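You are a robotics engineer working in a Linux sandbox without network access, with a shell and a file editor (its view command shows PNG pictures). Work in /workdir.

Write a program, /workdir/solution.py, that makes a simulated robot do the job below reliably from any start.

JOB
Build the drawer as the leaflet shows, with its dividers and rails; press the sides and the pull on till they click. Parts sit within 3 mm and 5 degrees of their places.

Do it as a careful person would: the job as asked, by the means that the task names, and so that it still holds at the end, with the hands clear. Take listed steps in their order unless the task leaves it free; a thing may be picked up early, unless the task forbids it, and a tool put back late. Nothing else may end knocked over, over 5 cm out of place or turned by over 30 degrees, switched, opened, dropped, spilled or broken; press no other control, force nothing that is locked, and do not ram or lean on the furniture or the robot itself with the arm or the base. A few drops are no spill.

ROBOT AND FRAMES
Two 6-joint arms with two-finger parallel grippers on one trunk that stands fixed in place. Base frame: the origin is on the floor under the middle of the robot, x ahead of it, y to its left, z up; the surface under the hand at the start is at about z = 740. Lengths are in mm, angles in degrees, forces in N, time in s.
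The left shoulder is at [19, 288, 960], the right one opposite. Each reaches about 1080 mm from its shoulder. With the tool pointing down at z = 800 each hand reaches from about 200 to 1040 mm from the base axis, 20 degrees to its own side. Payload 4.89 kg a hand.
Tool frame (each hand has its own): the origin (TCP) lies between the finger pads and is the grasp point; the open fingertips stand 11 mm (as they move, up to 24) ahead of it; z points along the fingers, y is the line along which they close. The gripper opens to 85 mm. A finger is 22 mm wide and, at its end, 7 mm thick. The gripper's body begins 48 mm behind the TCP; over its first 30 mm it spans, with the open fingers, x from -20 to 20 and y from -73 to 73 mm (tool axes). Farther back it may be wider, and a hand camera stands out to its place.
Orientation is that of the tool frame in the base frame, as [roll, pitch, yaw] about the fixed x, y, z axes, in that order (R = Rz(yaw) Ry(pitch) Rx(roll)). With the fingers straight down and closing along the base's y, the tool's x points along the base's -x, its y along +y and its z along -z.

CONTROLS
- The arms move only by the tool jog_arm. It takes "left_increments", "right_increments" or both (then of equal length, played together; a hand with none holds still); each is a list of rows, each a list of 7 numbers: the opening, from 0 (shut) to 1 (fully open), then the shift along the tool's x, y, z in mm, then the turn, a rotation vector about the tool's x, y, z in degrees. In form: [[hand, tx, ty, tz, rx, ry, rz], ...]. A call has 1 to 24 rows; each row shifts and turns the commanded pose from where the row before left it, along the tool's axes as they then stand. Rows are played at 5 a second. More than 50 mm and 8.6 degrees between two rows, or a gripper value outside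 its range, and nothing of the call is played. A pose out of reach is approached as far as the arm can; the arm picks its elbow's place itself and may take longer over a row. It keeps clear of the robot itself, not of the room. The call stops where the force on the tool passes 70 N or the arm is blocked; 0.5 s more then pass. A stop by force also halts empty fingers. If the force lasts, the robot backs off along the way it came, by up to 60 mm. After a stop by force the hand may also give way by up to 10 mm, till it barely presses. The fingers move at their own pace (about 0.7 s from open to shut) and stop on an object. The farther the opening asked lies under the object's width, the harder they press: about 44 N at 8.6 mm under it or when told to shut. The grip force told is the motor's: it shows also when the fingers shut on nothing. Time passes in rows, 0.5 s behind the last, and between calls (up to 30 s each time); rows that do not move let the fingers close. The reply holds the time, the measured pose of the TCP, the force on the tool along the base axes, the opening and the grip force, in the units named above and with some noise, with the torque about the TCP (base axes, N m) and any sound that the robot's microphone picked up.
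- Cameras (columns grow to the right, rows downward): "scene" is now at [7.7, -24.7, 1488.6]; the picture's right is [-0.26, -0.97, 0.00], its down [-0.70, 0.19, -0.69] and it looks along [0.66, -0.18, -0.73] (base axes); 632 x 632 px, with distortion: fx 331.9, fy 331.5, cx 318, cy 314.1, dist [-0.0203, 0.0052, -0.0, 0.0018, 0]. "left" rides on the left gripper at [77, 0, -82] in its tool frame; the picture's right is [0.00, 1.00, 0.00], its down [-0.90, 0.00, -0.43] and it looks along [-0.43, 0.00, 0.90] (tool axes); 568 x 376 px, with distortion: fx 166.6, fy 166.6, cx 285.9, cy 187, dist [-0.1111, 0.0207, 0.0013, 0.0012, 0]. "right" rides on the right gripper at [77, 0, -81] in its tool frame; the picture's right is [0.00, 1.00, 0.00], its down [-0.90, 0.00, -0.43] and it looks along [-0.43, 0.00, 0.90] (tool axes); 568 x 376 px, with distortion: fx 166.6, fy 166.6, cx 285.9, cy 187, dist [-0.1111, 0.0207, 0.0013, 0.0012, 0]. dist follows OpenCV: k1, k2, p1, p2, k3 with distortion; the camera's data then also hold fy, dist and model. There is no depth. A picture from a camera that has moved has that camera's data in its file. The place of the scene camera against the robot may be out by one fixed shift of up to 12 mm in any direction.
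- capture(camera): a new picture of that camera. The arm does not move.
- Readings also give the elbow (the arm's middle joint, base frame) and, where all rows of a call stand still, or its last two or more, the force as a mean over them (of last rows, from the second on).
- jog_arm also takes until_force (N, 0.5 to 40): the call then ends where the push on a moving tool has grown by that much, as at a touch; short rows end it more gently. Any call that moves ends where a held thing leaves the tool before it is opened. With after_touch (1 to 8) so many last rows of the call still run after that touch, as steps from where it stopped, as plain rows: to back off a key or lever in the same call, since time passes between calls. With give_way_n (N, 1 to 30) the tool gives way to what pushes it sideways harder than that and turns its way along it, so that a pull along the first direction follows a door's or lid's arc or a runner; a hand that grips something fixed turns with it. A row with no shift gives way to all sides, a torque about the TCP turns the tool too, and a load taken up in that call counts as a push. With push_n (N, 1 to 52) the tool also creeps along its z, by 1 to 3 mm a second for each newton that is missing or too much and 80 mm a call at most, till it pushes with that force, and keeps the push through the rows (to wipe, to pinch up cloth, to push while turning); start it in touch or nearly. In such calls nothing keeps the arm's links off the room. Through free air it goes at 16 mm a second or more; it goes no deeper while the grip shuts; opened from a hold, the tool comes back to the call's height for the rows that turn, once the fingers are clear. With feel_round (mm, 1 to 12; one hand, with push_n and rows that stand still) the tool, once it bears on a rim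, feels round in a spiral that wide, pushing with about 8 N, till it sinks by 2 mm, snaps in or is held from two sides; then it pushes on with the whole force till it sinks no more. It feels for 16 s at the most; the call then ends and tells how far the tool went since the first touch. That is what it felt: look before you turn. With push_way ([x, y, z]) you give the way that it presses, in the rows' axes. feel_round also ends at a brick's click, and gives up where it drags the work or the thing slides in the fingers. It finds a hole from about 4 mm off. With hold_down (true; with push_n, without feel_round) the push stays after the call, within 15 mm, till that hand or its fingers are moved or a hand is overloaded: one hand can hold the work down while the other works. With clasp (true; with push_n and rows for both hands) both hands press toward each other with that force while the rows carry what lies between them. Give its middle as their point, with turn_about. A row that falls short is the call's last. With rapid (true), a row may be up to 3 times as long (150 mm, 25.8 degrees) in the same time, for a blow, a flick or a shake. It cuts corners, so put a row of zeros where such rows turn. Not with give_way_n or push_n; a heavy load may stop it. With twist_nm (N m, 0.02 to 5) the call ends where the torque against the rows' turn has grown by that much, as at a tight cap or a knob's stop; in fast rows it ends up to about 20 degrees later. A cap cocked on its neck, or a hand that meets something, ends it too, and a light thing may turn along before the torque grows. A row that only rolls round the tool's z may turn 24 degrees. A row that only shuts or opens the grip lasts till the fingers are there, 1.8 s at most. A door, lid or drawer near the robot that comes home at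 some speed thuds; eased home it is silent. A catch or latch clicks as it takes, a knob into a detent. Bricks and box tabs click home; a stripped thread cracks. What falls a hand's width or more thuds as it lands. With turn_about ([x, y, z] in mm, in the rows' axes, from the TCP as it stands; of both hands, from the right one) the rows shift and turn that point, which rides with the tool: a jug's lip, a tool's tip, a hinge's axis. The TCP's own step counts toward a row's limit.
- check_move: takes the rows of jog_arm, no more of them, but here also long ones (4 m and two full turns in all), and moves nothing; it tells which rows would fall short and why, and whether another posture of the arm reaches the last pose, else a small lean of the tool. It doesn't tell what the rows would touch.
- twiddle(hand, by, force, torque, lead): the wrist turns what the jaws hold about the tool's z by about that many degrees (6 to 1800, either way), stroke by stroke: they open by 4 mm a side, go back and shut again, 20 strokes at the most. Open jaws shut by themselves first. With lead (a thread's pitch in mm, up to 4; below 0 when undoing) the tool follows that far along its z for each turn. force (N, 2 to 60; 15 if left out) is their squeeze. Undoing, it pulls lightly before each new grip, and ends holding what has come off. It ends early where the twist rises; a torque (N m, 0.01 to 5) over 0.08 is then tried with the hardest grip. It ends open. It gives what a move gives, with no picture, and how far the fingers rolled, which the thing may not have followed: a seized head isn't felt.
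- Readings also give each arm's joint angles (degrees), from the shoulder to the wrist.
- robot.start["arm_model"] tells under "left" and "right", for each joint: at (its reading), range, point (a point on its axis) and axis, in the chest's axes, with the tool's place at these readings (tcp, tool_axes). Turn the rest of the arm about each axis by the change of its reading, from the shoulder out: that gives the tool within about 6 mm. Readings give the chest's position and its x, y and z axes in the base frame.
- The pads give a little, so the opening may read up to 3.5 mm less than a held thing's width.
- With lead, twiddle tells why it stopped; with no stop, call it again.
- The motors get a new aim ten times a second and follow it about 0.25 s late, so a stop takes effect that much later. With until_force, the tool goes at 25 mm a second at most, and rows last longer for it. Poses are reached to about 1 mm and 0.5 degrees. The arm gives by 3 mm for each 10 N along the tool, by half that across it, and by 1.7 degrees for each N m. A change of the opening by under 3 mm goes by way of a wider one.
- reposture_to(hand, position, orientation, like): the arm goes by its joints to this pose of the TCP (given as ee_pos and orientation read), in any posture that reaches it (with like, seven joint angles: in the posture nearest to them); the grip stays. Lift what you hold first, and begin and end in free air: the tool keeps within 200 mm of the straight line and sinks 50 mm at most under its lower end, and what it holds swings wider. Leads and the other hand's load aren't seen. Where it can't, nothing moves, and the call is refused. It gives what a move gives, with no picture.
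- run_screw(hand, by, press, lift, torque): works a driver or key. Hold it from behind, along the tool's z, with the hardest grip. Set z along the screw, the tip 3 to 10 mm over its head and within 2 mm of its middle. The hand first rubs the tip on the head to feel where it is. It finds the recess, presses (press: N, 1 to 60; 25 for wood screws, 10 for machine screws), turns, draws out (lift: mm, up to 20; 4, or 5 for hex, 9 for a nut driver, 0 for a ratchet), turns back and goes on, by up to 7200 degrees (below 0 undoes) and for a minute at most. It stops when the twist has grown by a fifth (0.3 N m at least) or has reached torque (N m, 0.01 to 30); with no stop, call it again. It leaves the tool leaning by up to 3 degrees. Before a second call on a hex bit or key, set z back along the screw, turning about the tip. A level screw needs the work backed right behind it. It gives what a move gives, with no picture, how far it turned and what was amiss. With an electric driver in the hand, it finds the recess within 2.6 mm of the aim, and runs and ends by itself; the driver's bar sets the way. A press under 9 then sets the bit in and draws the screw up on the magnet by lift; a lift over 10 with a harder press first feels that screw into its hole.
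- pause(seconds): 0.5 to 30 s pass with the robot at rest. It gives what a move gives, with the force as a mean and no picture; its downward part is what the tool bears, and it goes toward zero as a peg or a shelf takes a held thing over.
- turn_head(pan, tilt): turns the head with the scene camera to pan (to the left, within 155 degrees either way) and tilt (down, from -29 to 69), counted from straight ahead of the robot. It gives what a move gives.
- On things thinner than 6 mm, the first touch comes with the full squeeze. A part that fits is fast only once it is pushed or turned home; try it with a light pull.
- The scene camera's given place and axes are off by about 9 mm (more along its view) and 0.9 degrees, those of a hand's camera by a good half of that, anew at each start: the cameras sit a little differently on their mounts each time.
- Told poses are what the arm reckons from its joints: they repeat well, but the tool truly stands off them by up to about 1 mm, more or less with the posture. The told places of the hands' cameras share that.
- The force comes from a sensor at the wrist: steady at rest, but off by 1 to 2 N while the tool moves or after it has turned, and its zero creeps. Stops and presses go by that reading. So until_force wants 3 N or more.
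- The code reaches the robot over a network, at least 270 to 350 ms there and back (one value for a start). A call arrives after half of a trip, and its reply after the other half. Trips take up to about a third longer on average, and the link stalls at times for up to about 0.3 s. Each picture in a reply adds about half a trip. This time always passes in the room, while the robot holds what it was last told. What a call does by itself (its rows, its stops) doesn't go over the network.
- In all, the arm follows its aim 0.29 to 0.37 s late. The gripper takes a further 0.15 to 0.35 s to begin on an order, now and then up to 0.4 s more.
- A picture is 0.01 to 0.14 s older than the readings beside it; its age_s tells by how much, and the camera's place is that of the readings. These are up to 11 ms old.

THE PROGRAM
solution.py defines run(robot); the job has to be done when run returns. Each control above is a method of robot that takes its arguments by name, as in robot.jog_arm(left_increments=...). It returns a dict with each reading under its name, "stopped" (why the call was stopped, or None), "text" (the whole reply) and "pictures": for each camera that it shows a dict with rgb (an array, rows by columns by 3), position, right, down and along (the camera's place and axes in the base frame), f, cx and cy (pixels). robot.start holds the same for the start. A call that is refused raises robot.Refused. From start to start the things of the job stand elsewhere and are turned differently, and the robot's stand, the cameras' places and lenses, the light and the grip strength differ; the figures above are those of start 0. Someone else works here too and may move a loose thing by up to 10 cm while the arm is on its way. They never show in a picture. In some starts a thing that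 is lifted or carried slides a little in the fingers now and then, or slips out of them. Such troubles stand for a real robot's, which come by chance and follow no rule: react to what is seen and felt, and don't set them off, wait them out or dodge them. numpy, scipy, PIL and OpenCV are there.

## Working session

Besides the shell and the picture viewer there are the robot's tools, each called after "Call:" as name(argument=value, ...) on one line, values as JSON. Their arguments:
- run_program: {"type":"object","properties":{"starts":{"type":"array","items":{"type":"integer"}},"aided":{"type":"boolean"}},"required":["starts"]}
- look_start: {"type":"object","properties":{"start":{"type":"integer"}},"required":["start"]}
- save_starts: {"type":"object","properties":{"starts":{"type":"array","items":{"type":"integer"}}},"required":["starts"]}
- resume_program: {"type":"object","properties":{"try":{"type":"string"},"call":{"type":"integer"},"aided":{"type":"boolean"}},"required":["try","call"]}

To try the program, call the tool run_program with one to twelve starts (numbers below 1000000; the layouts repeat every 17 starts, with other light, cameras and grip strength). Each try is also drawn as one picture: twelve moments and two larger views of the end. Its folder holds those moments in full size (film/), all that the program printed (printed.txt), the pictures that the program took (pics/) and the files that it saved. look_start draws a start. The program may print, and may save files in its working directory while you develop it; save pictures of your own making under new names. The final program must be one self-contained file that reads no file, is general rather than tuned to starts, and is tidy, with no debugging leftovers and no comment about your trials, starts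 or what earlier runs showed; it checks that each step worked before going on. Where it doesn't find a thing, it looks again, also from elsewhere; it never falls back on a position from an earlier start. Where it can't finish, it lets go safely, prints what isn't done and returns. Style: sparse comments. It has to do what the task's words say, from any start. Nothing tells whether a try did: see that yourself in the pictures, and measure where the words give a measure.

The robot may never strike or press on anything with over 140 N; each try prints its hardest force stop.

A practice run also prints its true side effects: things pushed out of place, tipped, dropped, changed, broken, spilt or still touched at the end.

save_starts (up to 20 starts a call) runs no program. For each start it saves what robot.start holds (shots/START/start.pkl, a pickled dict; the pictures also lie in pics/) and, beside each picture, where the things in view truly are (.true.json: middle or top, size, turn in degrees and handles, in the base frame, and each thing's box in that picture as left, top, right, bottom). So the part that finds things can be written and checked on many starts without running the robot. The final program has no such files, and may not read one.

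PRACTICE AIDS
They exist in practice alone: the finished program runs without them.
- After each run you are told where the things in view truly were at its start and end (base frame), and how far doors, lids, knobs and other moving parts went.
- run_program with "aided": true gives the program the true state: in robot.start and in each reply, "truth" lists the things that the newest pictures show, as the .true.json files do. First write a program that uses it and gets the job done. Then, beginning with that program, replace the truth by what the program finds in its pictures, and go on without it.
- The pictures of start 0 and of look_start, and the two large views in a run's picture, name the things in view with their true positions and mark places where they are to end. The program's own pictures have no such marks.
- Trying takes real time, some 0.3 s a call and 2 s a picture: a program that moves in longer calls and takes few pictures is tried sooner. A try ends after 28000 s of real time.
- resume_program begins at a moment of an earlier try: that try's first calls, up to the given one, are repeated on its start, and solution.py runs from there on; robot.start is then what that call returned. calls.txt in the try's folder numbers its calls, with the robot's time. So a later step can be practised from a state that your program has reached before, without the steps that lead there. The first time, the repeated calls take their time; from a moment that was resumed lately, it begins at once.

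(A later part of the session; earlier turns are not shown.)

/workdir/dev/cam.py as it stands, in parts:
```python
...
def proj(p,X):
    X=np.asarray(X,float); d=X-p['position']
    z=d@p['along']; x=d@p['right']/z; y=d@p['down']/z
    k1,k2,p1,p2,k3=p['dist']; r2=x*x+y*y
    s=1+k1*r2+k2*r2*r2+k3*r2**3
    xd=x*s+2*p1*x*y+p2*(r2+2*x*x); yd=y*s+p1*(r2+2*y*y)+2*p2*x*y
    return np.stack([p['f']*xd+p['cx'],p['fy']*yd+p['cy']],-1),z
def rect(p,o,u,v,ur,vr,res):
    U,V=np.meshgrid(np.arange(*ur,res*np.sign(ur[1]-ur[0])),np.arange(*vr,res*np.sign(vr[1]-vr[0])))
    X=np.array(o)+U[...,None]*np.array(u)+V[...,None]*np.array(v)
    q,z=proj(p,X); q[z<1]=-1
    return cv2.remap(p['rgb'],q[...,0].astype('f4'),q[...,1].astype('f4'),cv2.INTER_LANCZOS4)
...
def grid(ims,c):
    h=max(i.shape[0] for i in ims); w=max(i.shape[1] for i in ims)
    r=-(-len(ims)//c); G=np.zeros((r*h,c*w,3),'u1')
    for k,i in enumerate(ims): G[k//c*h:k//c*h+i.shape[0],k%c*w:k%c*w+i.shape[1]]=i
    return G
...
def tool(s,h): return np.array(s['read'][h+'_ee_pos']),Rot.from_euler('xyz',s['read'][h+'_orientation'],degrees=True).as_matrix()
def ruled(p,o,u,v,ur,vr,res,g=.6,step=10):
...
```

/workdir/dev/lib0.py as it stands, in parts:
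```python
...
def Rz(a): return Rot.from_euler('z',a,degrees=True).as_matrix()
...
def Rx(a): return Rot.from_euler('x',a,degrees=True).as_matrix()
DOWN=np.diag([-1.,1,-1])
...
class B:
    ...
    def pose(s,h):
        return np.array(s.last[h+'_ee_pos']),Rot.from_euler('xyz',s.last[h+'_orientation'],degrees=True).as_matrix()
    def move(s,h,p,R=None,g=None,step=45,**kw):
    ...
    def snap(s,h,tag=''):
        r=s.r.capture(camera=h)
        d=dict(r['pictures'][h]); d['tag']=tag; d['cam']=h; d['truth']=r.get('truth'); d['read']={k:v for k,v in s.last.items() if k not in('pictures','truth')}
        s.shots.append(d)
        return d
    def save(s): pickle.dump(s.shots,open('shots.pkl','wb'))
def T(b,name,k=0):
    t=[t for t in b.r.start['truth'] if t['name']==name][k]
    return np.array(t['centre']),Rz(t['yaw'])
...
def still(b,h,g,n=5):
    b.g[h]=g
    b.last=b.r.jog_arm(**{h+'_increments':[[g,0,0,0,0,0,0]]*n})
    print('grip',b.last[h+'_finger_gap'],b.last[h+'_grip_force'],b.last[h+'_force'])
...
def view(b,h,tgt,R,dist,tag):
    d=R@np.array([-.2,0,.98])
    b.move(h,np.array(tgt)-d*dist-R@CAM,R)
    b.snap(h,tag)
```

View /workdir/view/a.png

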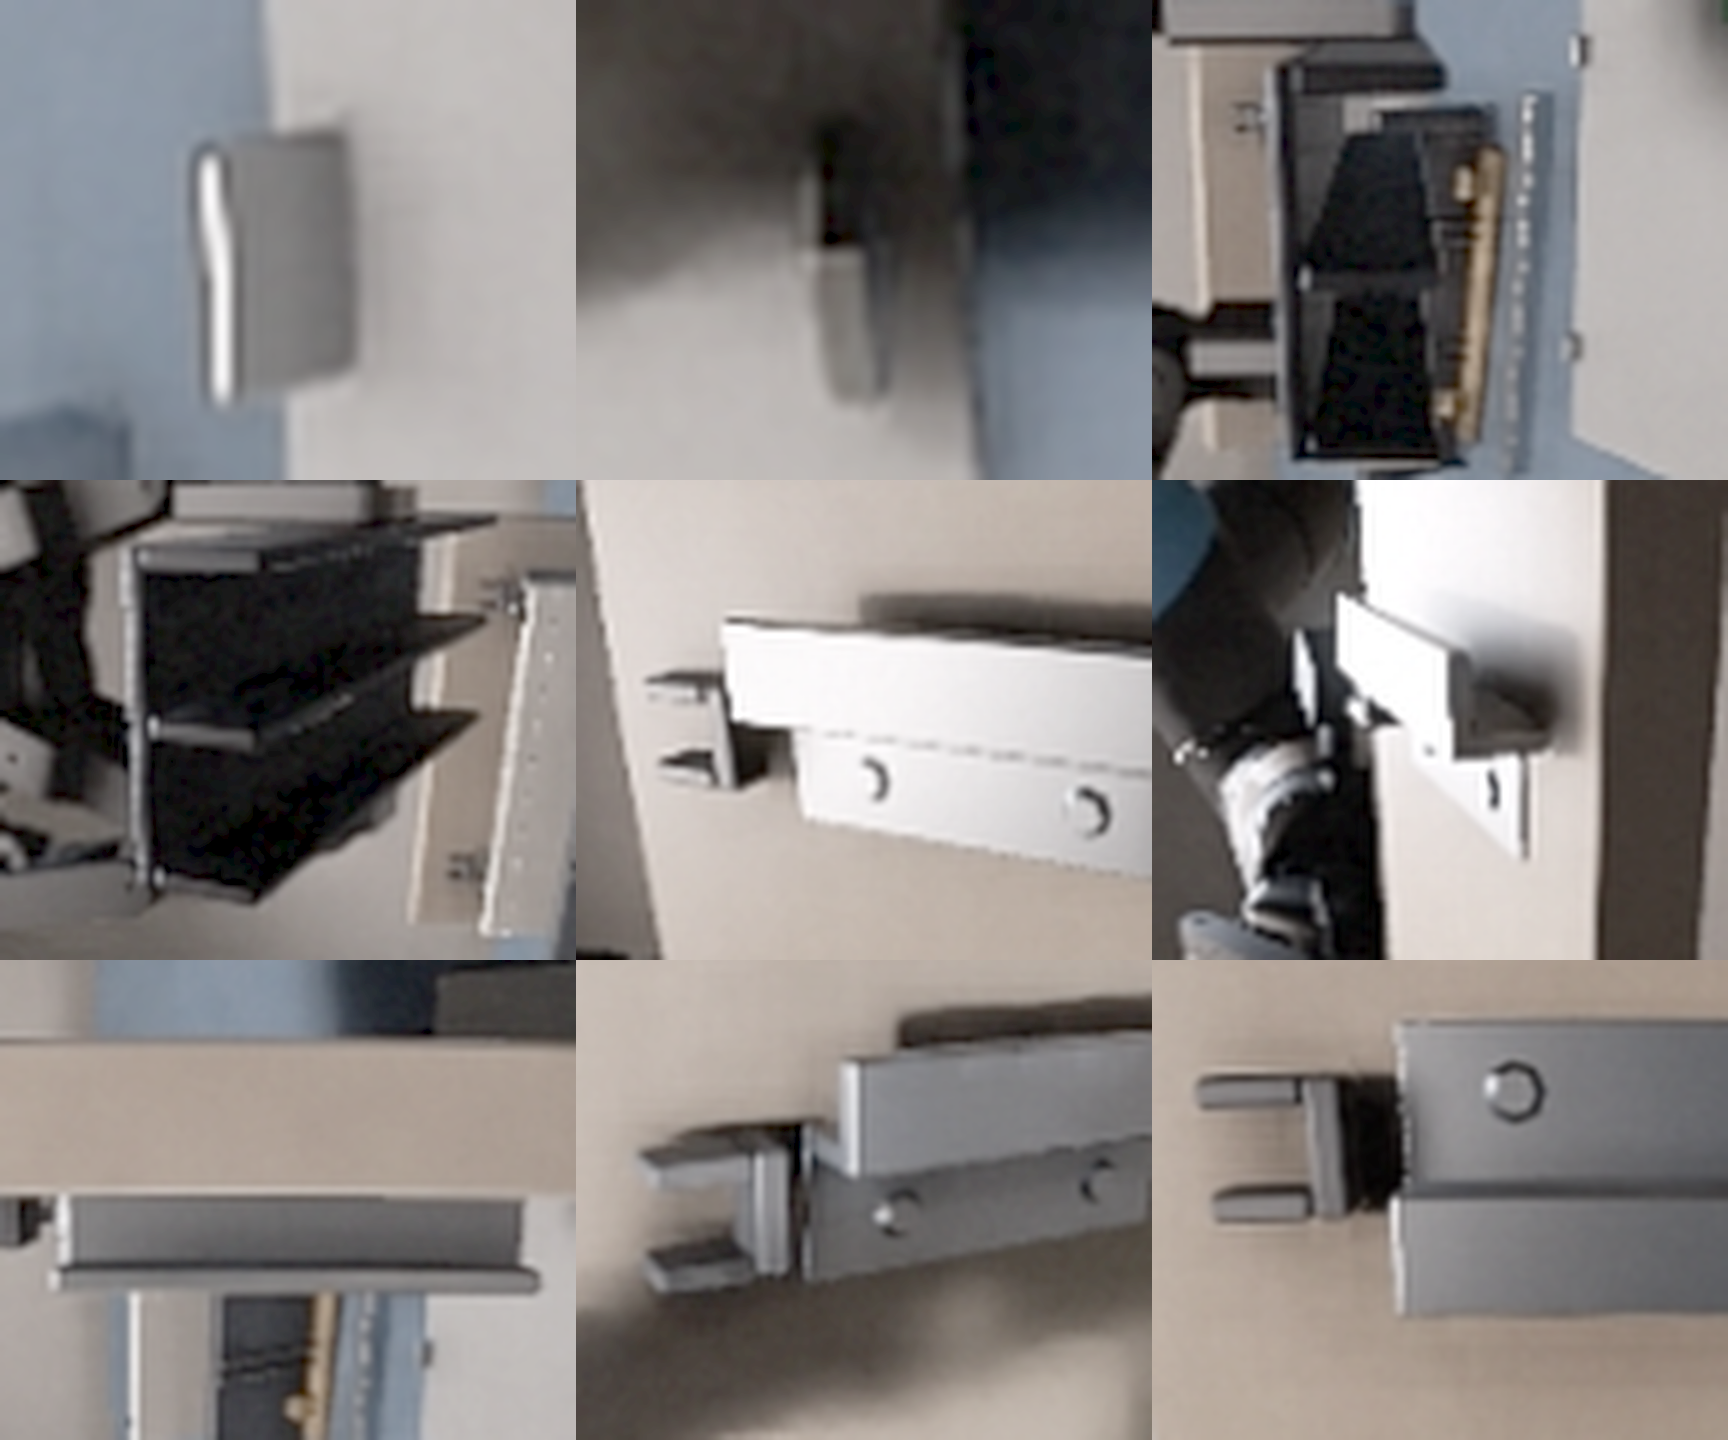

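View /workdir/view/b.png

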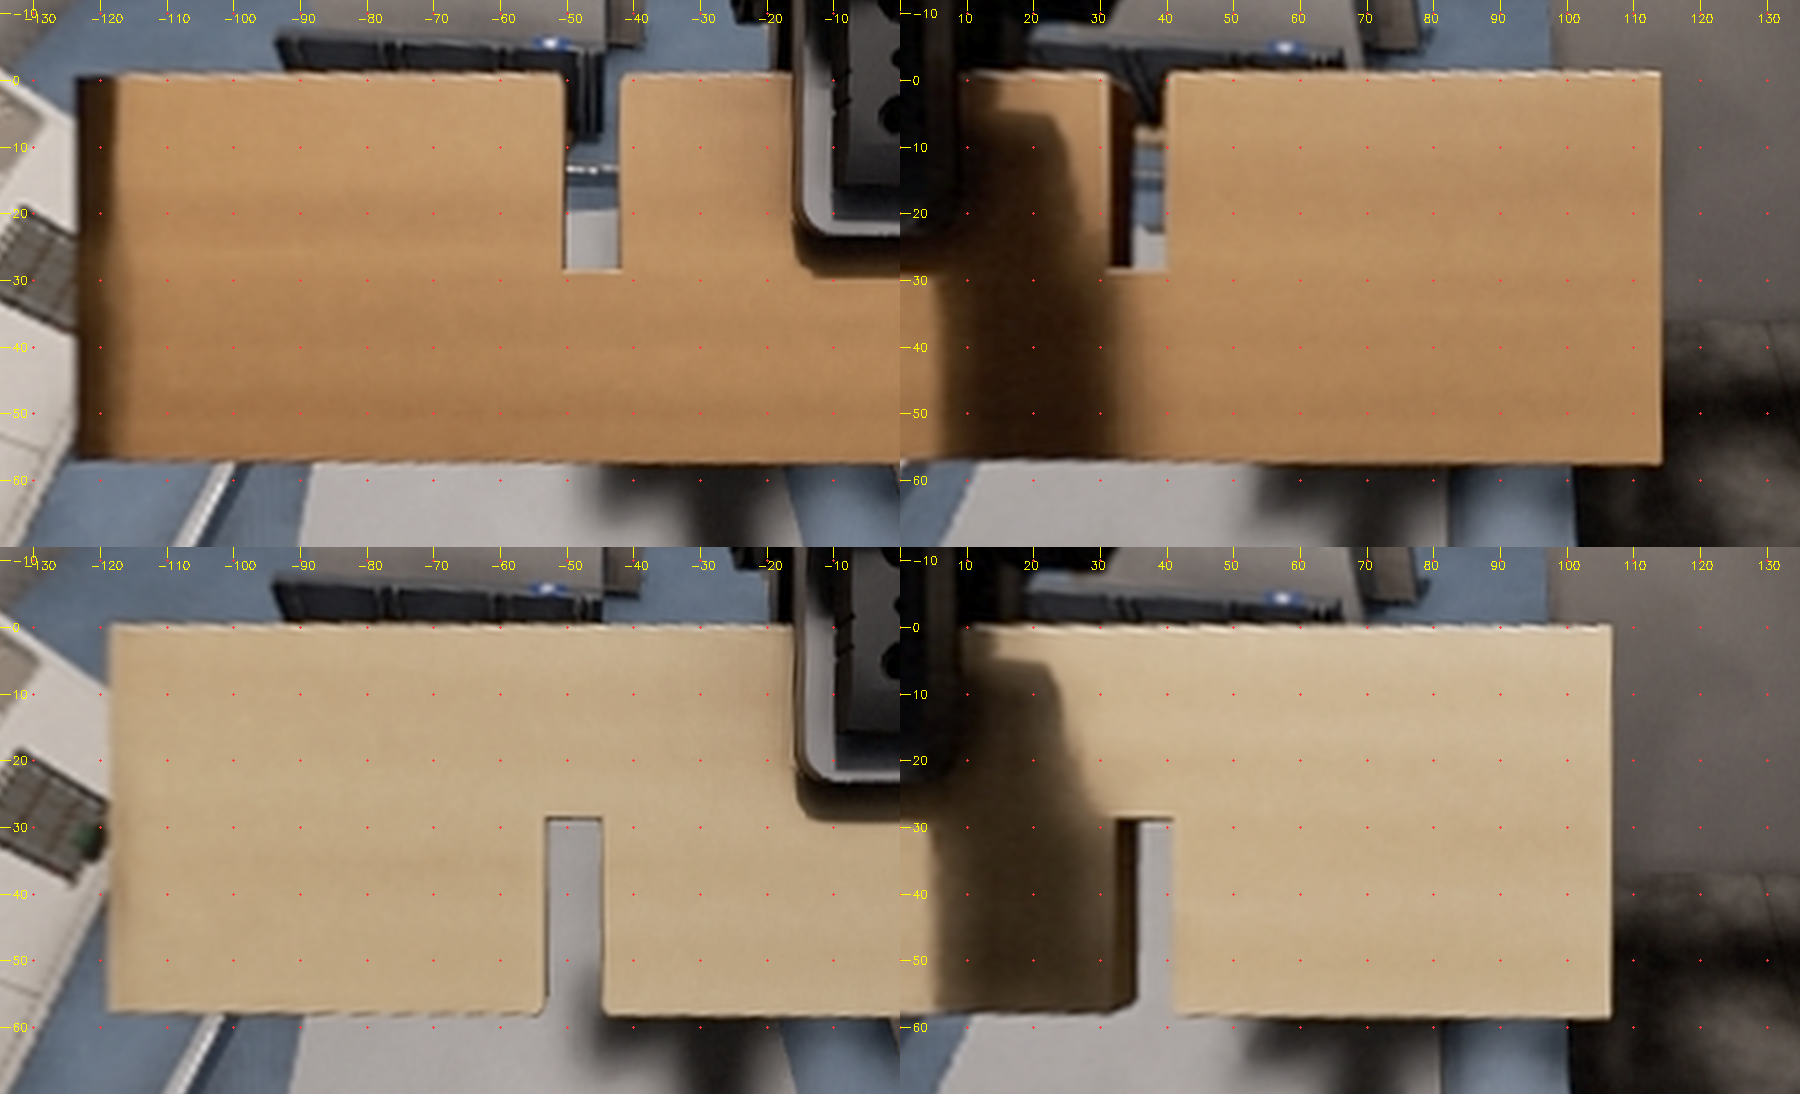

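```bash
cd /workdir; cat > dev/v0.py <<'E'
import numpy as np, cv2, pickle
from scipy.spatial.transform import Rotation as Rot
from cam import *
def expm(w): return Rot.from_rotvec(w).as_matrix()
def corrected(s,cal):
    R=np.stack([s['right'],s['down'],s['along']],1); U,_,V=np.linalg.svd(R); R=U@V
    d=dict(s); d['position']=s['position']+R@cal[:3]; R=R@expm(np.radians(cal[3:]))
    d['right'],d['down'],d['along']=R.T
    return d
def gmask(q):
    x=np.abs(q[:,0]-286); y=q[:,1]
    return (y<205)|((x<52)&(y<295))|((x>100)&(y<245))
def measure(s,P,Tn,S,mask=True):
    q,z=proj(s,P); q2,_=proj(s,P+Tn*.5); t=q2-q; t/=np.linalg.norm(t,axis=1)[:,None]; n=np.c_[-t[:,1],t[:,0]]
    d=(P-s['position']); ang=(d@s['along'])/np.linalg.norm(d,axis=1)
    ok=(ang>.45)&(q[:,0]>4)&(q[:,0]<563)&(q[:,1]>4)&(q[:,1]<371)
    if mask: ok&=gmask(q)
    o=np.arange(-S-1,S+1.01,.25); im=cv2.GaussianBlur(s['rgb'].astype('f4'),(0,0),.6); pr=0
    for k in(-1,0,1):
        G=q[:,None]+o[None,:,None]*n[:,None]+k*t[:,None]
        pr=pr+cv2.remap(im,G[...,0].astype('f4'),G[...,1].astype('f4'),cv2.INTER_CUBIC)/3
    g=np.linalg.norm(pr[:,4:]-pr[:,:-4],axis=2); o=o[2:-2]
    k=np.argmax(g*np.exp(-o**2/2/(S*.7)**2),1).clip(1,len(o)-2); i=np.arange(len(k))
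    for _ in range(4): k=(k+(g[i,k+1]>g[i,k])*1-(g[i,k-1]>g[i,k])*1).clip(1,len(o)-2)
    a,b,c=g[i,k-1],g[i,k],g[i,k+1]
    off=o[k]+.25*np.clip(.5*(a-c)/(a-2*b+c-1e-9),-1,1)
    ok&=b>6
    return q+off[:,None]*n,n,ok
def seg(a,b,step=4,m=3):
    a=np.array(a,float);b=np.array(b,float);L=np.linalg.norm(b-a);t=(b-a)/L
    u=np.linspace(m,L-m,max(2,int(L/step)))
    return a+u[:,None]*t,np.tile(t,(len(u),1))
def rectedges(x0,x1,y0,y1,z):
    c=[(x0,y0,z),(x1,y0,z),(x1,y1,z),(x0,y1,z)]
    E=[seg(c[i],c[(i+1)%4]) for i in range(4)]
    return np.vstack([e[0] for e in E]),np.vstack([e[1] for e in E])
E
cat > dev/cal0.py <<'E'
import sys; sys.path.insert(0,'/workdir/dev')
from v0 import *; from lib0 import Rz
from scipy.optimize import least_squares
def calib(S,x0,free_z=False):
    P,Tn=rectedges(-135,135,-125,125,0)
    x=np.r_[x0,np.zeros(6),756]
    def W(x): return P@Rz(x[2]).T+[x[0],x[1],x[9]]
    for Sr in(10,6,3,2,2):
        M=[measure(corrected(s,x[3:9]),W(x),Tn@Rz(x[2]).T,Sr) for s in S]
        def f(x,sep=False):
            r=[((proj(corrected(s,x[3:9]),W(x))[0]-q)*n).sum(1)[ok] for s,(q,n,ok) in zip(S,M)]
            if sep: return r
            return np.r_[np.concatenate(r),x[3:6]/4,x[6:9]/.5,(x[9]-756)*(.1 if free_z else 100)]
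        x=least_squares(f,x,loss='cauchy',f_scale=Sr/8).x
    print(x.round(2),[ (len(r),round(np.median(np.abs(r)),2)) for r in f(x,True)])
    return x
if __name__=='__main__':
    S=pickle.load(open('runs/006_start0/shots.pkl','rb'))
    calib(S[:9],[690,-221,-86]);calib(S[:9],[690,-221,-86],True)
    calib(S[:19]+S[24:33],[690,-221,-86]);calib(S[:19]+S[24:33],[690,-221,-86],True)
    S=pickle.load(open('runs/008_start0/shots.pkl','rb'))
    calib(S[:9],[690,-221,-86]);calib(S[:9],[690,-221,-86],True)
E
python3 dev/cal0.py
```

```text
[ 6.8876e+02 -2.2020e+02 -8.6730e+01  1.2500e+00  4.8900e+00  3.0600e+00
 -6.1000e-01 -6.5000e-01  1.1000e+00  7.5600e+02] [(236, np.float64(0.08)), (246, np.float64(0.13)), (247, np.float64(0.17)), (245, np.float64(0.14)), (235, np.float64(0.07)), (246, np.float64(0.11)), (252, np.float64(0.08)), (250, np.float64(0.13)), (255, np.float64(0.09))]
[ 6.8876e+02 -2.2018e+02 -8.5520e+01  5.4000e-01  2.8650e+01 -4.6510e+01
 -5.8000e-01 -1.2000e-01  1.0000e-02  8.1093e+02] [(235, np.float64(0.08)), (246, np.float64(0.11)), (247, np.float64(0.13)), (245, np.float64(0.15)), (237, np.float64(0.08)), (246, np.float64(0.13)), (252, np.float64(0.08)), (250, np.float64(0.09)), (255, np.float64(0.09))]
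[ 6.8878e+02 -2.2021e+02 -8.5790e+01  4.2000e-01  4.7600e+00  3.0500e+00
 -6.2000e-01 -2.1000e-01  3.0000e-01  7.5600e+02] [(235, np.float64(0.09)), (246, np.float64(0.14)), (247, np.float64(0.18)), (246, np.float64(0.13)), (236, np.float64(0.08)), (246, np.float64(0.1)), (252, np.float64(0.09)), (250, np.float64(0.15)), (255, np.float64(0.08)), (119, np.float64(0.12)), (83, np.float64(0.14)), (118, np.float64(0.14)), (206, np.float64(0.14)), (116, np.float64(0.29)), (209, np.float64(0.11)), (201, np.float64(0.09)), (201, np.float64(0.12)), (124, np.float64(0.12)), (118, np.float64(0.22)), (148, np.float64(0.17)), (103, np.float64(0.1)), (58, np.float64(0.15)), (172, np.float64(0.13)), (105, np.float64(0.08)), (54, np.float64(0.09)), (171, np.float64(0.15)), (101, np.float64(0.25)), (49, np.float64(0.14))]
[ 6.8878e+02 -2.2021e+02 -8.5790e+01  4.1000e-01  1.0570e+01 -9.0400e+00
 -6.2000e-01 -2.0000e-01  3.0000e-01  7.6940e+02] [(236, np.float64(0.09)), (246, np.float64(0.13)), (247, np.float64(0.17)), (246, np.float64(0.13)), (236, np.float64(0.08)), (246, np.float64(0.1)), (252, np.float64(0.08)), (250, np.float64(0.13)), (255, np.float64(0.09)), (119, np.float64(0.12)), (83, np.float64(0.11)), (118, np.float64(0.12)), (206, np.float64(0.15)), (116, np.float64(0.33)), (209, np.float64(0.12)), (201, np.float64(0.1)), (201, np.float64(0.11)), (124, np.float64(0.13)), (118, np.float64(0.17)), (148, np.float64(0.19)), (103, np.float64(0.13)), (58, np.float64(0.12)), (172, np.float64(0.11)), (105, np.float64(0.09)), (54, np.float64(0.09)), (171, np.float64(0.14)), (101, np.float64(0.23)), (49, np.float64(0.17))]
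[ 6.8944e+02 -2.2075e+02 -8.5860e+01  2.2300e+00 -4.7500e+00 -3.9400e+00
 -5.0000e-01  1.0000e-02 -6.0000e-02  7.5434e+02] [(232, np.float64(0.11)), (239, np.float64(0.1)), (258, np.float64(0.11)), (258, np.float64(0.08)), (252, np.float64(0.09)), (252, np.float64(0.1)), (258, np.float64(0.12)), (257, np.float64(0.11)), (64, np.float64(0.15))]
[ 6.8944e+02 -2.2075e+02 -8.5860e+01  2.2300e+00 -4.7500e+00 -3.9300e+00
 -5.0000e-01  1.0000e-02 -6.0000e-02  7.5433e+02] [(232, np.float64(0.1)), (239, np.float64(0.09)), (258, np.float64(0.11)), (258, np.float64(0.08)), (252, np.float64(0.08)), (252, np.float64(0.09)), (258, np.float64(0.12)), (257, np.float64(0.11)), (64, np.float64(0.14))]
```

```bash
cd /workdir; cat > dev/m1.py <<'E'
import sys; sys.path.insert(0,'/workdir/dev')
from v0 import *; from lib0 import Rz
np.set_printoptions(suppress=True,linewidth=200,precision=2)
CL=np.array([2.23,-4.75,-3.94,-.5,.01,-.06]); CR=np.array([.42,4.76,3.05,-.62,-.21,.3])
def peaks(s,o,u,v,ur,vr,thr=.12,res=.05):
    im=rect(s,o,u,v,ur,vr,res*2).astype(float).mean(0)
    from scipy.ndimage import gaussian_filter1d as gf
    g=np.linalg.norm(gf(im,3,axis=0,order=1),axis=1); sg=np.sign(gf(im,3,axis=0,order=1).sum(1))
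    k=[i for i in range(1,len(g)-1) if g[i]>g[i-1] and g[i]>=g[i+1] and g[i]>thr*g.max()]
    return ' '.join('%.1f%s'%(ur[0]+i*res*2,'+' if sg[i]>0 else '-') for i in k)
if __name__=='__main__':
    S=pickle.load(open('runs/007_start0/shots.pkl','rb'))
    for i,ur in((2,(-130,130)),(7,(-130,130)),(3,(-130,-25)),(4,(-130,0)),(5,(0,125)),(6,(20,130))):
        p,R=tool(S[i],'right'); s=corrected(S[i],CL)
        print('side ribs',i,peaks(s,p+R@[0,13,0],R[:,0],R[:,2],ur,(35,60),.08))
    for i,x in((2,-70),(2,80),(3,-70),(6,80)):
        p,R=tool(S[i],'right'); s=corrected(S[i],CL)
        print('side height',i,peaks(s,p+R@[0,7,0],R[:,2],R[:,0],(-15,80),(x-10,x+10)))
    for i,ur in((8,(-130,130)),(11,(-130,130)),(9,(-130,-25)),(10,(0,130))):
        p,R=tool(S[i],'right'); s=corrected(S[i],CL)
        print('under',i,peaks(s,p+R@[0,0,69],R[:,0],R[:,1],ur,(-.5,1.5),.05))
    for i,x in((9,-74),(10,85)):
        p,R=tool(S[i],'right'); s=corrected(S[i],CL)
        print('under w',i,peaks(s,p+R@[0,0,69],R[:,1],R[:,0],(-12,12),(x-4,x+4),.05))
    S=pickle.load(open('runs/008_start0/shots.pkl','rb'))
    for i,ur,vr in((32,(-130,130),(5,20)),(33,(20,130),(5,20)),(34,(-130,-20),(5,20)),(37,(-130,130),(38,52)),(38,(20,130),(38,52)),(39,(-130,-20),(38,52))):
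        p,R=tool(S[i],'right'); s=corrected(S[i],CL)
        print(S[i]['tag'],i,peaks(s,p+R@[0,4,0],R[:,0],R[:,2],ur,vr,.15))
    ims=[]
    for i,ur in((17,(-160,-70)),(18,(70,160))):
      for y in(9,25):
        p,R=tool(S[i],'right'); s=corrected(S[i],CL)
        ims.append(ruled(s,p+R@[0,y,0],R[:,0],R[:,2],ur,(-12,135),.2,.8))
    save('a',grid(ims,4))
    ims=[]
    for i,o,u,v,ur,vr in((22,[121,0,0],2,1,(10,130),(-15,35)),(42,[60,0,0],1,2,(-30,30),(-5,30)),(43,[60,0,0],1,2,(-30,30),(-5,30))):
        p,R=tool(S[i],'right'); s=corrected(S[i],CL)
        ims.append(ruled(s,p+R@o,R[:,u],R[:,v],ur,vr,.07,.6,5))
    save('b',np.vstack([ims[0][:,:1714],np.hstack(ims[1:])[:,:1714]]))
E
python3 dev/m1.py
```

```text
side ribs 2 -117.8- -112.6+ -104.2+ -101.1- -96.3+ -38.5+ -35.9- -33.4+ -31.5- -26.8+ -24.4- -22.0+ 44.5+ 46.9- 48.8+ 55.1- 56.5+ 59.0- 60.3+ 105.1- 107.2+ 109.8- 112.6- 115.0+ 117.4- 122.4-
side ribs 7 -119.0- -112.9+ -104.8+ -101.2- -97.6+ -38.7+ -36.0- -33.0+ -30.4- -26.6+ -23.9- -21.1+ 43.1- 45.2+ 47.6- 57.4+ 59.6- 105.9- 107.5+ 109.6- 115.9+ 117.8- 119.3+ 122.9- 124.5+
side ribs 3 -124.1- -121.4+ -118.2- -115.3+ -104.9+ -102.2- -100.3+ -41.6- -39.7+ -37.2- -30.2- -27.7+ -25.4-
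side ribs 4 -127.5+ -119.4- -112.4+ -105.5+ -104.0- -79.5+ -39.0+ -36.2- -34.6+ -26.6+ -24.3- -23.1+
side ribs 5 9.3+ 43.9- 44.9+ 47.4- 48.9+ 55.8- 56.8+ 59.1- 61.3+ 103.4- 105.0- 107.2+ 109.8- 112.7- 115.3+ 117.7- 122.0-
side ribs 6 45.9- 48.1- 59.3+ 60.7- 70.0+ 107.8+ 108.9- 110.5- 112.0+ 116.1+ 118.5- 120.8+ 125.5- 126.8+ 128.2-
side height 2 -4.4- 66.8- 69.1+ 71.4- 76.3+
side height 2 -7.4- -5.8+ -4.2- 67.5-
side height 3 -4.5+ -3.4- 67.6- 68.8+ 74.5- 76.2+
side height 6 -10.0- -6.5- -5.2+ -3.9- 67.3- 68.5+ 71.9- 74.0+
under 8 -121.7- -118.5+ -77.0- -59.5+ -16.6+ 67.5- 69.0+ 78.5- 95.1+ 123.2+ 124.3- 125.7+ 127.1- 129.4-
under 11 -121.6- -75.5- -58.9+ 79.1- 95.6+ 98.0- 122.5+ 124.0- 126.3+ 129.0-
under 9 -128.8+ -126.4+ -125.0- -124.0+ -122.7- -121.5+ -116.0+ -114.8- -83.8- -76.6- -74.3- -62.2+ -61.2- -60.0+
under 10 78.9- 81.9+ 83.0- 91.0+ 92.4- 127.3+ 128.5-
under w 9 -10.1+ -8.7- -4.4- 0.6+ 4.1+ 5.3-
under w 10 -9.2+ -8.1- -4.1- 0.3+ 4.2+ 5.3- 6.1+ 7.0- 9.4+ 11.0+
cross divider 32 -120.6- -44.5- -41.9+ -36.4+ -10.0- 4.7- 6.6+ 10.7- 12.3+ 34.8- 43.4+ 45.0- 117.7+ 119.2-
cross divider 33 28.8+ 33.8+ 35.2- 39.2+ 43.8+ 119.3-
cross divider 34 -120.3- -114.1+ -45.6- -39.5+ -37.0+
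long divider 37 -49.8+ -47.8- -44.0+ 35.8- 44.4+ 111.8-
long divider 38 36.1- 39.7+ 111.9-
long divider 39 -121.9- -116.9- -115.1+ -48.6- -47.6+ -40.1- -39.2+
```

View /workdir/view/a.png

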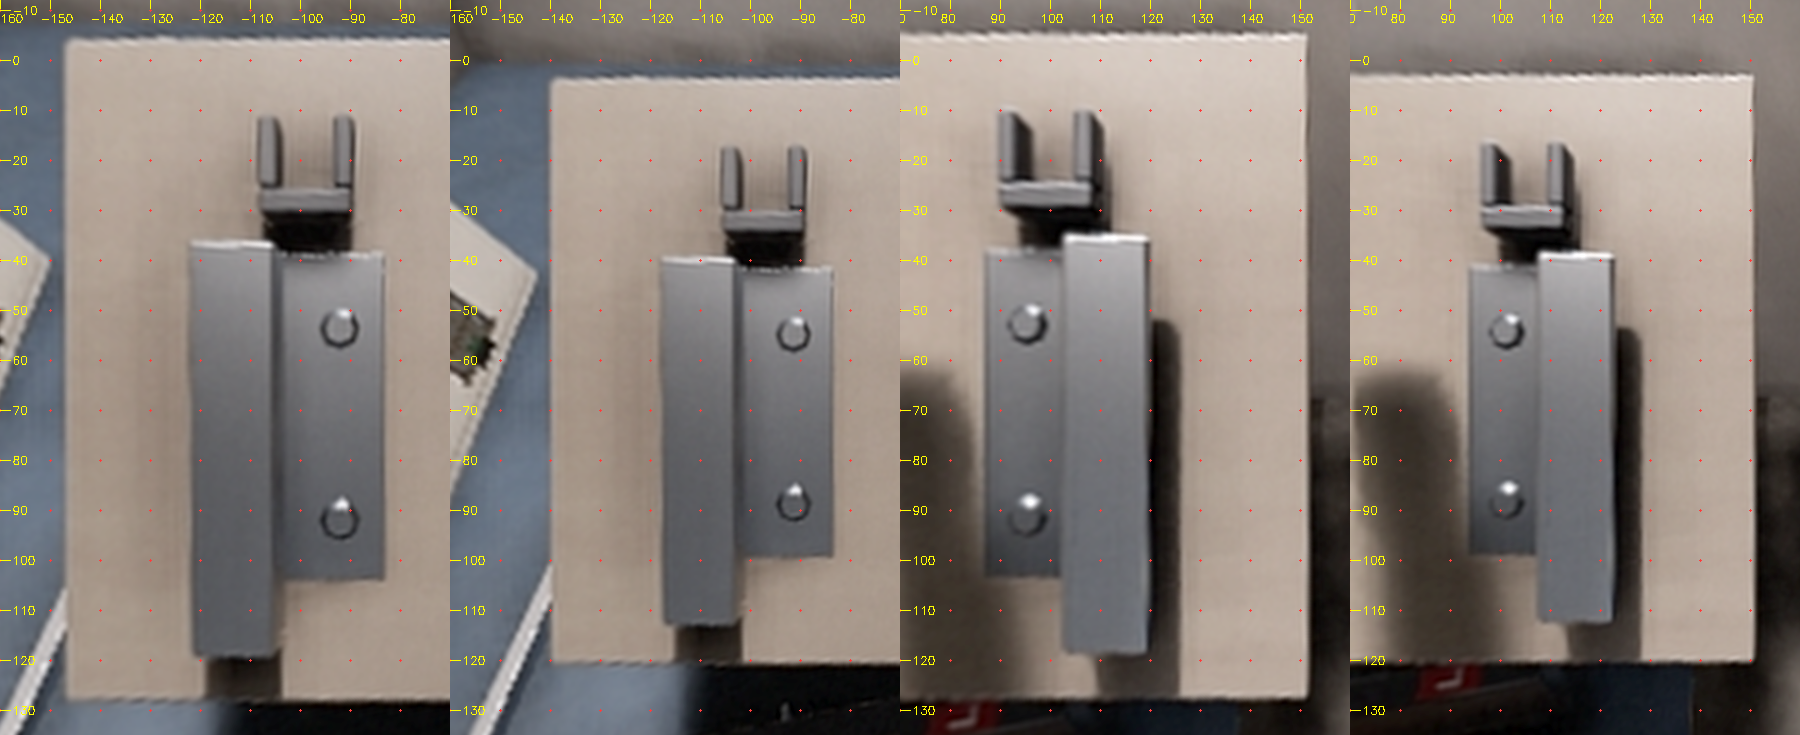

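View /workdir/view/b.png

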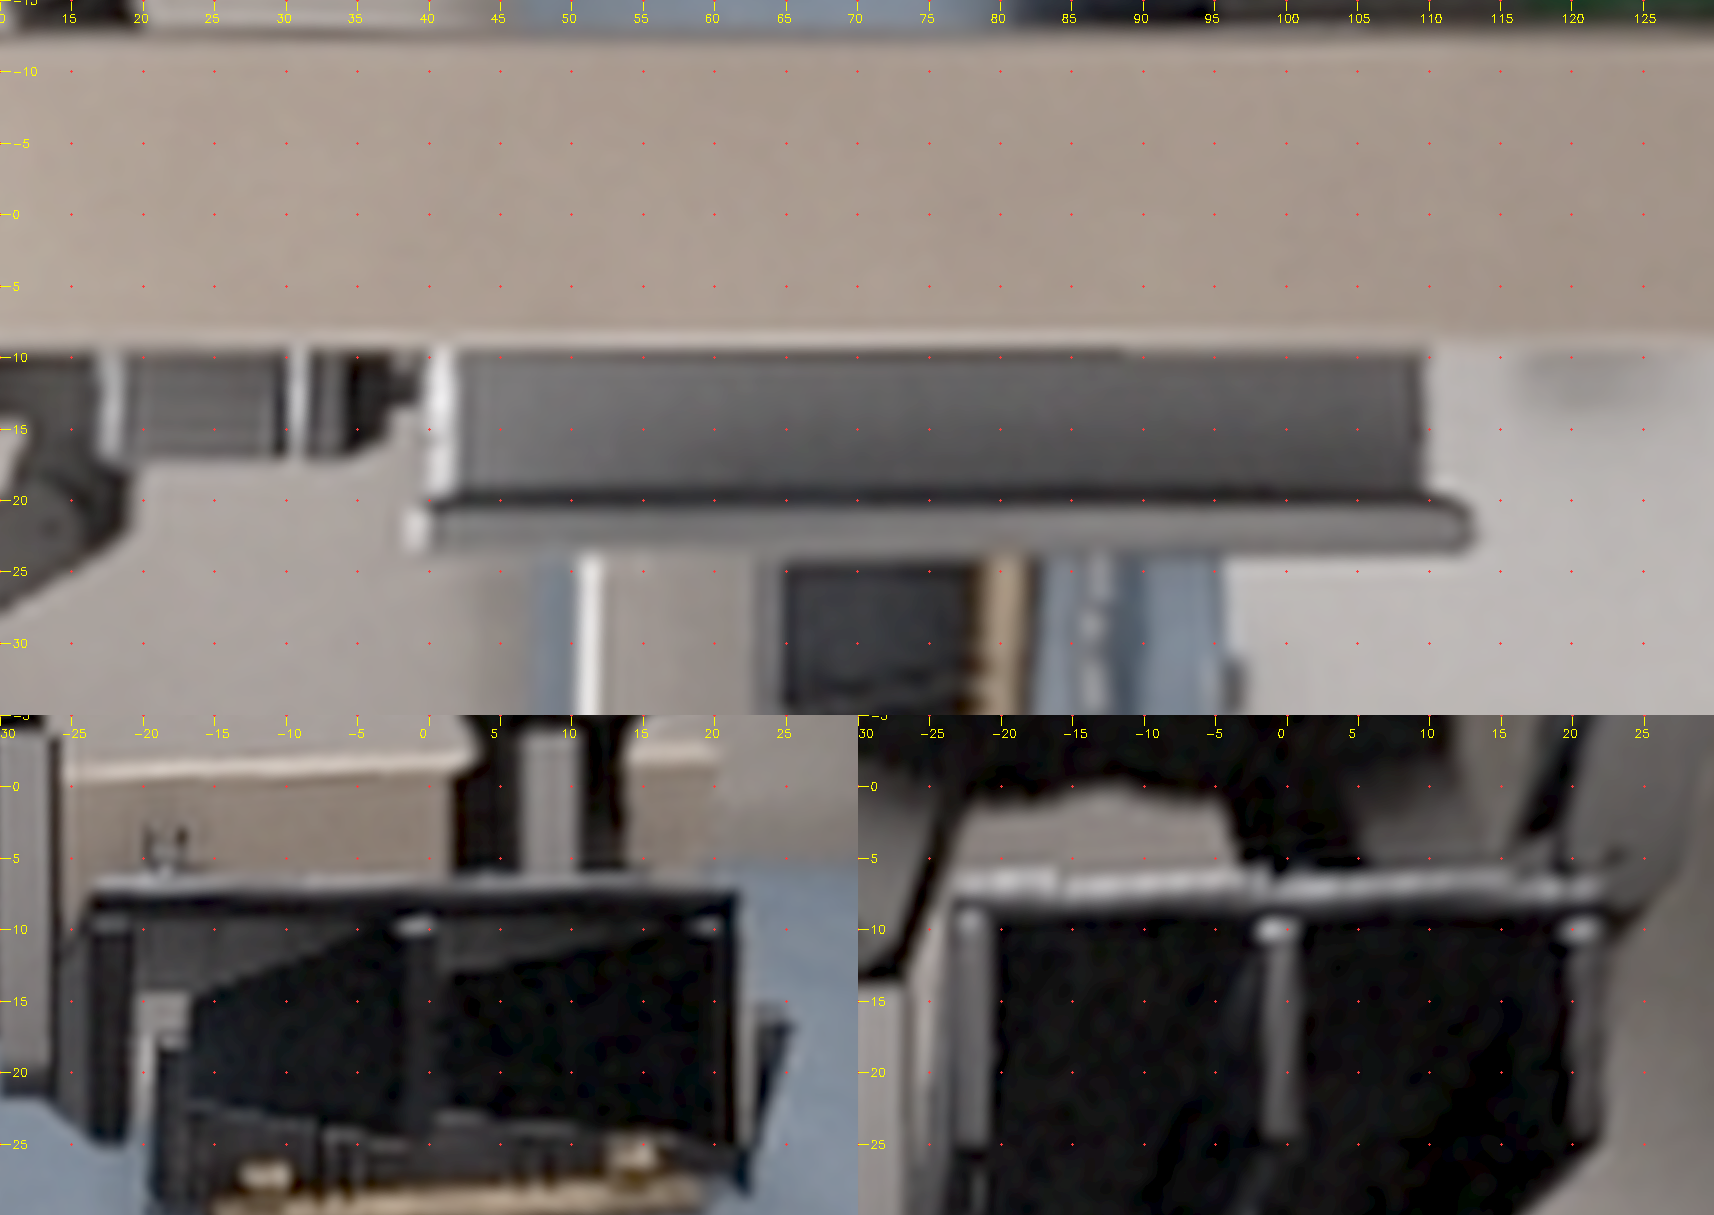

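```bash
cd /workdir; python3 - <<'E'
import re
s=open('dev/v0.py').read()
s=s.replace("R=R@expm(np.radians(cal[3:]))","R=R@expm(np.radians(cal[3:6]))\n    if len(cal)>6:\n        d['f']=s['f']*(1+cal[6]/100); d['fy']=s['fy']*(1+cal[6]/100+cal[11]/100); d['cx']=s['cx']+cal[7]; d['cy']=s['cy']+cal[8]; d['dist']=s['dist']+np.array([cal[9],cal[10],0,0,0])/100")
open('dev/v0.py','w').write(s)
E
cat > dev/cal0.py <<'E'
import sys; sys.path.insert(0,'/workdir/dev')
from v0 import *; from lib0 import Rz
from scipy.optimize import least_squares
np.set_printoptions(suppress=True,linewidth=200,precision=2)
def calib(S,x0,sig,sz=.01,sw=.01):
    P,Tn=rectedges(-135,135,-125,125,0)
    x=np.r_[x0,756,0,0,np.zeros(12)]
    def W(x): return (P*[1+x[4]/270,1+x[5]/250,1])@Rz(x[2]).T+[x[0],x[1],x[3]]
    for Sr in(10,6,3,2,2,2):
        M=[measure(corrected(s,x[6:]),W(x),Tn@Rz(x[2]).T,Sr) for s in S]
        def res(x): return np.concatenate([((proj(corrected(s,x[6:]),W(x))[0]-q)*n).sum(1)[ok] for s,(q,n,ok) in zip(S,M)])
        for it in range(3):
            w=1/np.sqrt(1+(res(x)/(Sr/6))**2)
            x=least_squares(lambda x:np.r_[res(x)*w,x[6:9]/4,x[9:12]/.5,x[12:]/np.array(sig),(x[3]-756)/sz,x[4:6]/sw],x,max_nfev=3).x
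    print(x[:6],x[6:12],x[12:],np.median(np.abs(res(x))).round(3))
    return x
if __name__=='__main__':
  A=pickle.load(open('runs/006_start0/shots.pkl','rb'));B=pickle.load(open('runs/008_start0/shots.pkl','rb'))
  for S in(A[:19]+A[24:33],B[:9]+A[33:39]):
    e=1e-3
    calib(S,[690,-221,-86],[e]*6)
    calib(S,[690,-221,-86],[3,e,e,e,e,e])
    calib(S,[690,-221,-86],[3,3,3,e,e,e])
    calib(S,[690,-221,-86],[3,3,3,2,1,1])
    calib(S,[690,-221,-86],[3,3,3,2,1,1],5,5)
E
python3 dev/cal0.py
```

```text
[ 688.77 -220.21  -85.79  756.      0.     -0.  ] [ 0.43  4.76  3.05 -0.62 -0.21  0.3 ] [ 0. -0. -0.  0.  0. -0.] 0.125
[ 688.77 -220.21  -85.79  756.      0.     -0.  ] [ 0.43  4.76  2.9  -0.62 -0.21  0.3 ] [ 0.06 -0.   -0.    0.    0.   -0.  ] 0.124
[ 688.78 -220.25  -85.79  756.      0.      0.  ] [-0.06  4.48  3.13 -0.51 -0.25  0.29] [ 0.04 -0.48 -0.55  0.    0.    0.  ] 0.116
[ 688.77 -220.24  -85.78  756.      0.      0.  ] [ 0.02  4.48  2.91 -0.51 -0.21  0.29] [ 0.14 -0.32 -0.56 -0.08  0.04  0.04] 0.113
[ 688.77 -220.23  -85.78  757.14    0.16    0.08] [-0.06  5.02  1.76 -0.5  -0.22  0.29] [ 0.15 -0.38 -0.56 -0.05  0.03  0.01] 0.11
[ 689.45 -220.58  -85.86  756.     -0.     -0.  ] [ 2.84 -4.04 -5.26 -0.52 -0.05 -0.11] [-0.  0. -0.  0.  0. -0.] 0.121
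[ 689.45 -220.58  -85.87  756.     -0.     -0.  ] [ 2.88 -4.   -5.09 -0.51 -0.06 -0.1 ] [-0.07  0.   -0.    0.    0.   -0.  ] 0.12
[ 689.51 -220.58  -85.86  756.     -0.     -0.  ] [ 2.29 -4.6  -3.2  -0.21 -0.17 -0.1 ] [-0.61 -0.67 -1.28  0.    0.   -0.  ] 0.108
[ 689.5  -220.57  -85.86  756.     -0.     -0.  ] [ 2.34 -4.64 -3.38 -0.22 -0.21 -0.11] [-0.6  -0.8  -1.27  0.09 -0.01 -0.  ] 0.104
[ 689.49 -220.71  -85.84  754.65   -0.38   -0.3 ] [ 1.97 -4.56 -3.42 -0.4  -0.14 -0.11] [-0.06 -0.73 -0.29 -0.02  0.03 -0.09] 0.091
```

```bash
cd /workdir; cat > dev/ex1.py <<'E'
def run(robot):
    np.set_printoptions(suppress=True,precision=2,linewidth=200)
    b=B(robot)
    b.move('left',[450,450,1050])
    h='right'
    b.move(h,[650,-250,950],DOWN)
    def st(tag):
        p,R=b.pose(h); print(tag,p-[650,-250,950],Rot.from_matrix(DOWN.T@R).as_rotvec(degrees=True),b.last[h+'_force'],b.last['time_s'])
    def jog(rows,**k):
        b.last=robot.jog_arm(right_increments=[[1.]+[float(x) for x in r] for r in rows],**k); st(str(rows[0])+'x%d'%len(rows)+str(k))
    st('start')
    Z=[0]*6
    for i in range(2): jog([Z])
    b.last=robot.pause(seconds=1); st('pause')
    for i in range(5): jog([[0,.3,0,0,0,0]])
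    for i in range(3): jog([[0,-.3,0,0,0,0],Z])
    for i in range(3): jog([[0,0,0,0,0,.1]])
    for i in range(4): jog([[0,0,2,0,0,0]])
    for i in range(4): jog([[0,0,-2,0,0,0],Z,Z])
    for i in range(3): jog([[0,0,2,0,0,0]]*5);jog([[0,0,-2,0,0,0]]*5)
    for i in range(2): jog([[0,0,2,0,0,0]]*5,until_force=5);jog([[0,0,-10,0,0,0]])
    for i in range(2): jog([[0,40,0,0,0,5]]*3);jog([Z]);jog([[0,-40,0,0,0,-5]]*3);jog([Z])
    P=np.array([620,-130,1040.])
    H=Rx(30)@Rz(90)@DOWN
    b.move(h,P,H)
    view(b,'left',P+H@[0,0,-40],Rx(-60)@DOWN,170,'g')
    for g in(0.1,.22,.35,.55,.75,1):
        still(b,h,g); b.snap('left','g%.2f'%g)
    b.move('left',[500,300,1100],DOWN)
    H=Rx(50)@DOWN
    b.move(h,P,H,g=.3)
    view(b,'left',P+H@[30,0,-80],Rx(-40)@DOWN,220,'gside')
    b.save()
E
cat dev/lib0.py dev/ex1.py > solution.py
```

```text
(no output)
```

Call:
run_program(starts=[0])

```text
start 0: the program ran to its end; ended at 97 s after 61 calls; force stops 0; side effects: none; picture: runs/009_start0/film.png
truly, at the start (base frame, mm): drawer bottom middle [690.0, -221.0, 754.0], turned -86.0 degrees; drawer back middle [771.0, -534.0, 799.0], turned -5.0 degrees; drawer front middle [765.0, -596.0, 816.0], turned -5.0 degrees; cross divider middle [671.0, 37.0, 779.0], turned 11.0 degrees; long divider middle [653.0, 128.0, 779.0], turned 11.0 degrees; cross divider middle [662.0, 83.0, 779.0], turned 11.0 degrees; long divider middle [645.0, 173.0, 779.0], turned 11.0 degrees; gallery rail middle [873.0, -65.0, 749.0], turned 171.0 degrees; gallery rail middle [760.0, -407.0, 749.0], turned -91.0 degrees; left drawer side middle [681.0, -15.0, 786.0], turned -79.0 degrees; right drawer side middle [776.0, -469.0, 786.0], turned -95.0 degrees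; edge pull middle [873.0, -273.0, 749.0], turned -92.0 degrees; board rack middle [663.0, 81.0, 753.0], turned -79.0 degrees; board rack middle [770.0, -538.0, 753.0], turned -95.0 degrees
truly, at the end (base frame, mm): drawer bottom middle [690.0, -221.0, 754.0], turned -86.0 degrees; drawer back middle [771.0, -534.0, 799.0], turned -5.0 degrees; drawer front middle [765.0, -596.0, 816.0], turned -5.0 degrees; cross divider middle [671.0, 37.0, 779.0], turned 11.0 degrees; long divider middle [653.0, 128.0, 779.0], turned 11.0 degrees; cross divider middle [662.0, 83.0, 779.0], turned 11.0 degrees; long divider middle [645.0, 173.0, 779.0], turned 11.0 degrees; gallery rail middle [873.0, -65.0, 749.0], turned 171.0 degrees; gallery rail middle [760.0, -407.0, 749.0], turned -91.0 degrees; left drawer side middle [681.0, -15.0, 786.0], turned -79.0 degrees; right drawer side middle [776.0, -469.0, 786.0], turned -95.0 degrees; edge pull middle [873.0, -273.0, 749.0], turned -92.0 degrees; board rack middle [663.0, 81.0, 753.0], turned -79.0 degrees
0.0, 0.1] 19.0
[0, 0, 0, 0, 0, 0.1]x1{} [ 0.6  1.5 -0.5] [-0.   0.1 -0. ] [-0.3, 0.0, 0.0] 20.1
[0, 0, 0, 0, 0, 0.1]x1{} [ 0.6  1.5 -0.5] [-0.   0.1 -0. ] [-0.3, 0.3, -0.1] 21.2
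[0, 0, 2, 0, 0, 0]x1{} [ 0.5  0.7 -2. ] [-0.  0. -0.] [0.0, -0.1, -0.5] 22.4
[0, 0, 2, 0, 0, 0]x1{} [ 0.5  0.6 -4.2] [-0.  0. -0.] [-0.2, 0.0, -0.1] 23.5
[0, 0, 2, 0, 0, 0]x1{} [ 0.5  0.5 -6.2] [-0.  0. -0.] [0.2, 0.0, -0.1] 24.6
[0, 0, 2, 0, 0, 0]x1{} [ 0.5  0.4 -8.3] [-0.   0.1 -0. ] [-0.1, 0.6, 0.2] 25.7
[0, 0, -2, 0, 0, 0]x3{} [ 0.6  0.3 -6.4] [-0.   0.1 -0. ] [-0.5, 0.0, 0.2] 27.2
[0, 0, -2, 0, 0, 0]x3{} [ 0.6  0.3 -4.3] [-0.   0.1 -0. ] [-0.2, 0.2, 0.3] 28.8
[0, 0, -2, 0, 0, 0]x3{} [ 0.5  0.5 -2.2] [-0.   0.1 -0. ] [-0.4, 0.0, -0.1] 30.3
[0, 0, -2, 0, 0, 0]x3{} [ 0.4  0.6 -0.3] [-0.   0.1 -0. ] [0.1, -0.2, 0.1] 31.8
[0, 0, 2, 0, 0, 0]x5{} [ 0.8  0.6 -9.8] [-0.   0.1 -0. ] [-0.1, 0.4, 0.0] 33.7
[0, 0, -2, 0, 0, 0]x5{} [ 0.7  0.8 -0.5] [-0.   0.1 -0. ] [0.1, 0.3, -0.3] 35.6
[0, 0, 2, 0, 0, 0]x5{} [  0.3   1.1 -10.3] [-0.   0.1 -0. ] [-0.9, -0.1, 0.2] 37.6
[0, 0, -2, 0, 0, 0]x5{} [ 0.2  1.2 -0.1] [-0.   0.1 -0. ] [-0.1, -0.2, 0.3] 39.5
[0, 0, 2, 0, 0, 0]x5{} [  0.6   1.  -10. ] [-0.   0.1 -0. ] [-0.2, 0.1, 0.5] 41.4
[0, 0, -2, 0, 0, 0]x5{} [ 0.8  1.  -0.5] [-0.   0.1 -0. ] [-0.2, -0.4, 0.0] 43.3
[0, 0, 2, 0, 0, 0]x5{'until_force': 5} [  0.9   0.9 -10.6] [-0.   0.1 -0. ] [0.0, 0.2, 0.7] 45.3
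[0, 0, -10, 0, 0, 0]x1{} [ 0.5  1.  -0.6] [-0.   0.1 -0. ] [-0.4, -0.1, -0.2] 46.4
[0, 0, 2, 0, 0, 0]x5{'until_force': 5} [  0.8   0.8 -10.1] [-0.   0.1 -0. ] [0.4, 0.5, 0.9] 48.3
[0, 0, -10, 0, 0, 0]x1{} [ 0.6  1.3 -0.6] [-0.   0.1 -0. ] [0.1, 0.3, -0.2] 49.4
[0, 40, 0, 0, 0, 5]x3{} [ 11.6 119.4   0.1] [-0.1  -0.01 15.4 ] [-0.3, -0.4, 0.9] 51.8
[0, 0, 0, 0, 0, 0]x1{} [ 11.9 120.2   0.1] [-0.  -0.  15.4] [0.2, 0.2, 0.2] 53.8
[0, -40, 0, 0, 0, -5]x3{} [-10.5   2.2   0.3] [0.  0.  0.3] [-0.3, 0.4, 1.1] 55.4
[0, 0, 0, 0, 0, 0]x1{} [-10.4   2.3   0.2] [0.2 0.  0.4] [0.0, -0.2, 1.0] 56.5
[0, 40, 0, 0, 0, 5]x3{} [  1.1 122.1  -0.4] [ 0.   0.  15.1] [-0.1, -0.2, 0.4] 58.1
[0, 0, 0, 0, 0, 0]x1{} [  0.7 121.7   0. ] [ 0.1   0.01 15.2 ] [-0.3, 0.1, 0.8] 59.2
[0, -40, 0, 0, 0, -5]x3{} [-20.3   3.5  -0.5] [-0.4 -0.1  0.2] [0.2, -0.1, 0.6] 60.7
[0, 0, 0, 0, 0, 0]x1{} [-20.3   3.7  -0.5] [-0.2 -0.1  0.3] [0.6, -0.1, 0.6] 61.8
grip 8.4 0.0 [1.4, -0.1, 0.7]
grip 18.4 0.1 [1.9, 0.1, 0.3]
grip 29.1 0.1 [1.4, -0.1, 0.9]
grip 47.2 0.0 [1.4, 0.0, 0.7]
grip 64.3 0.0 [1.4, -0.1, 0.6]
grip 85.2 0.0 [1.2, -0.1, 0.7]
```

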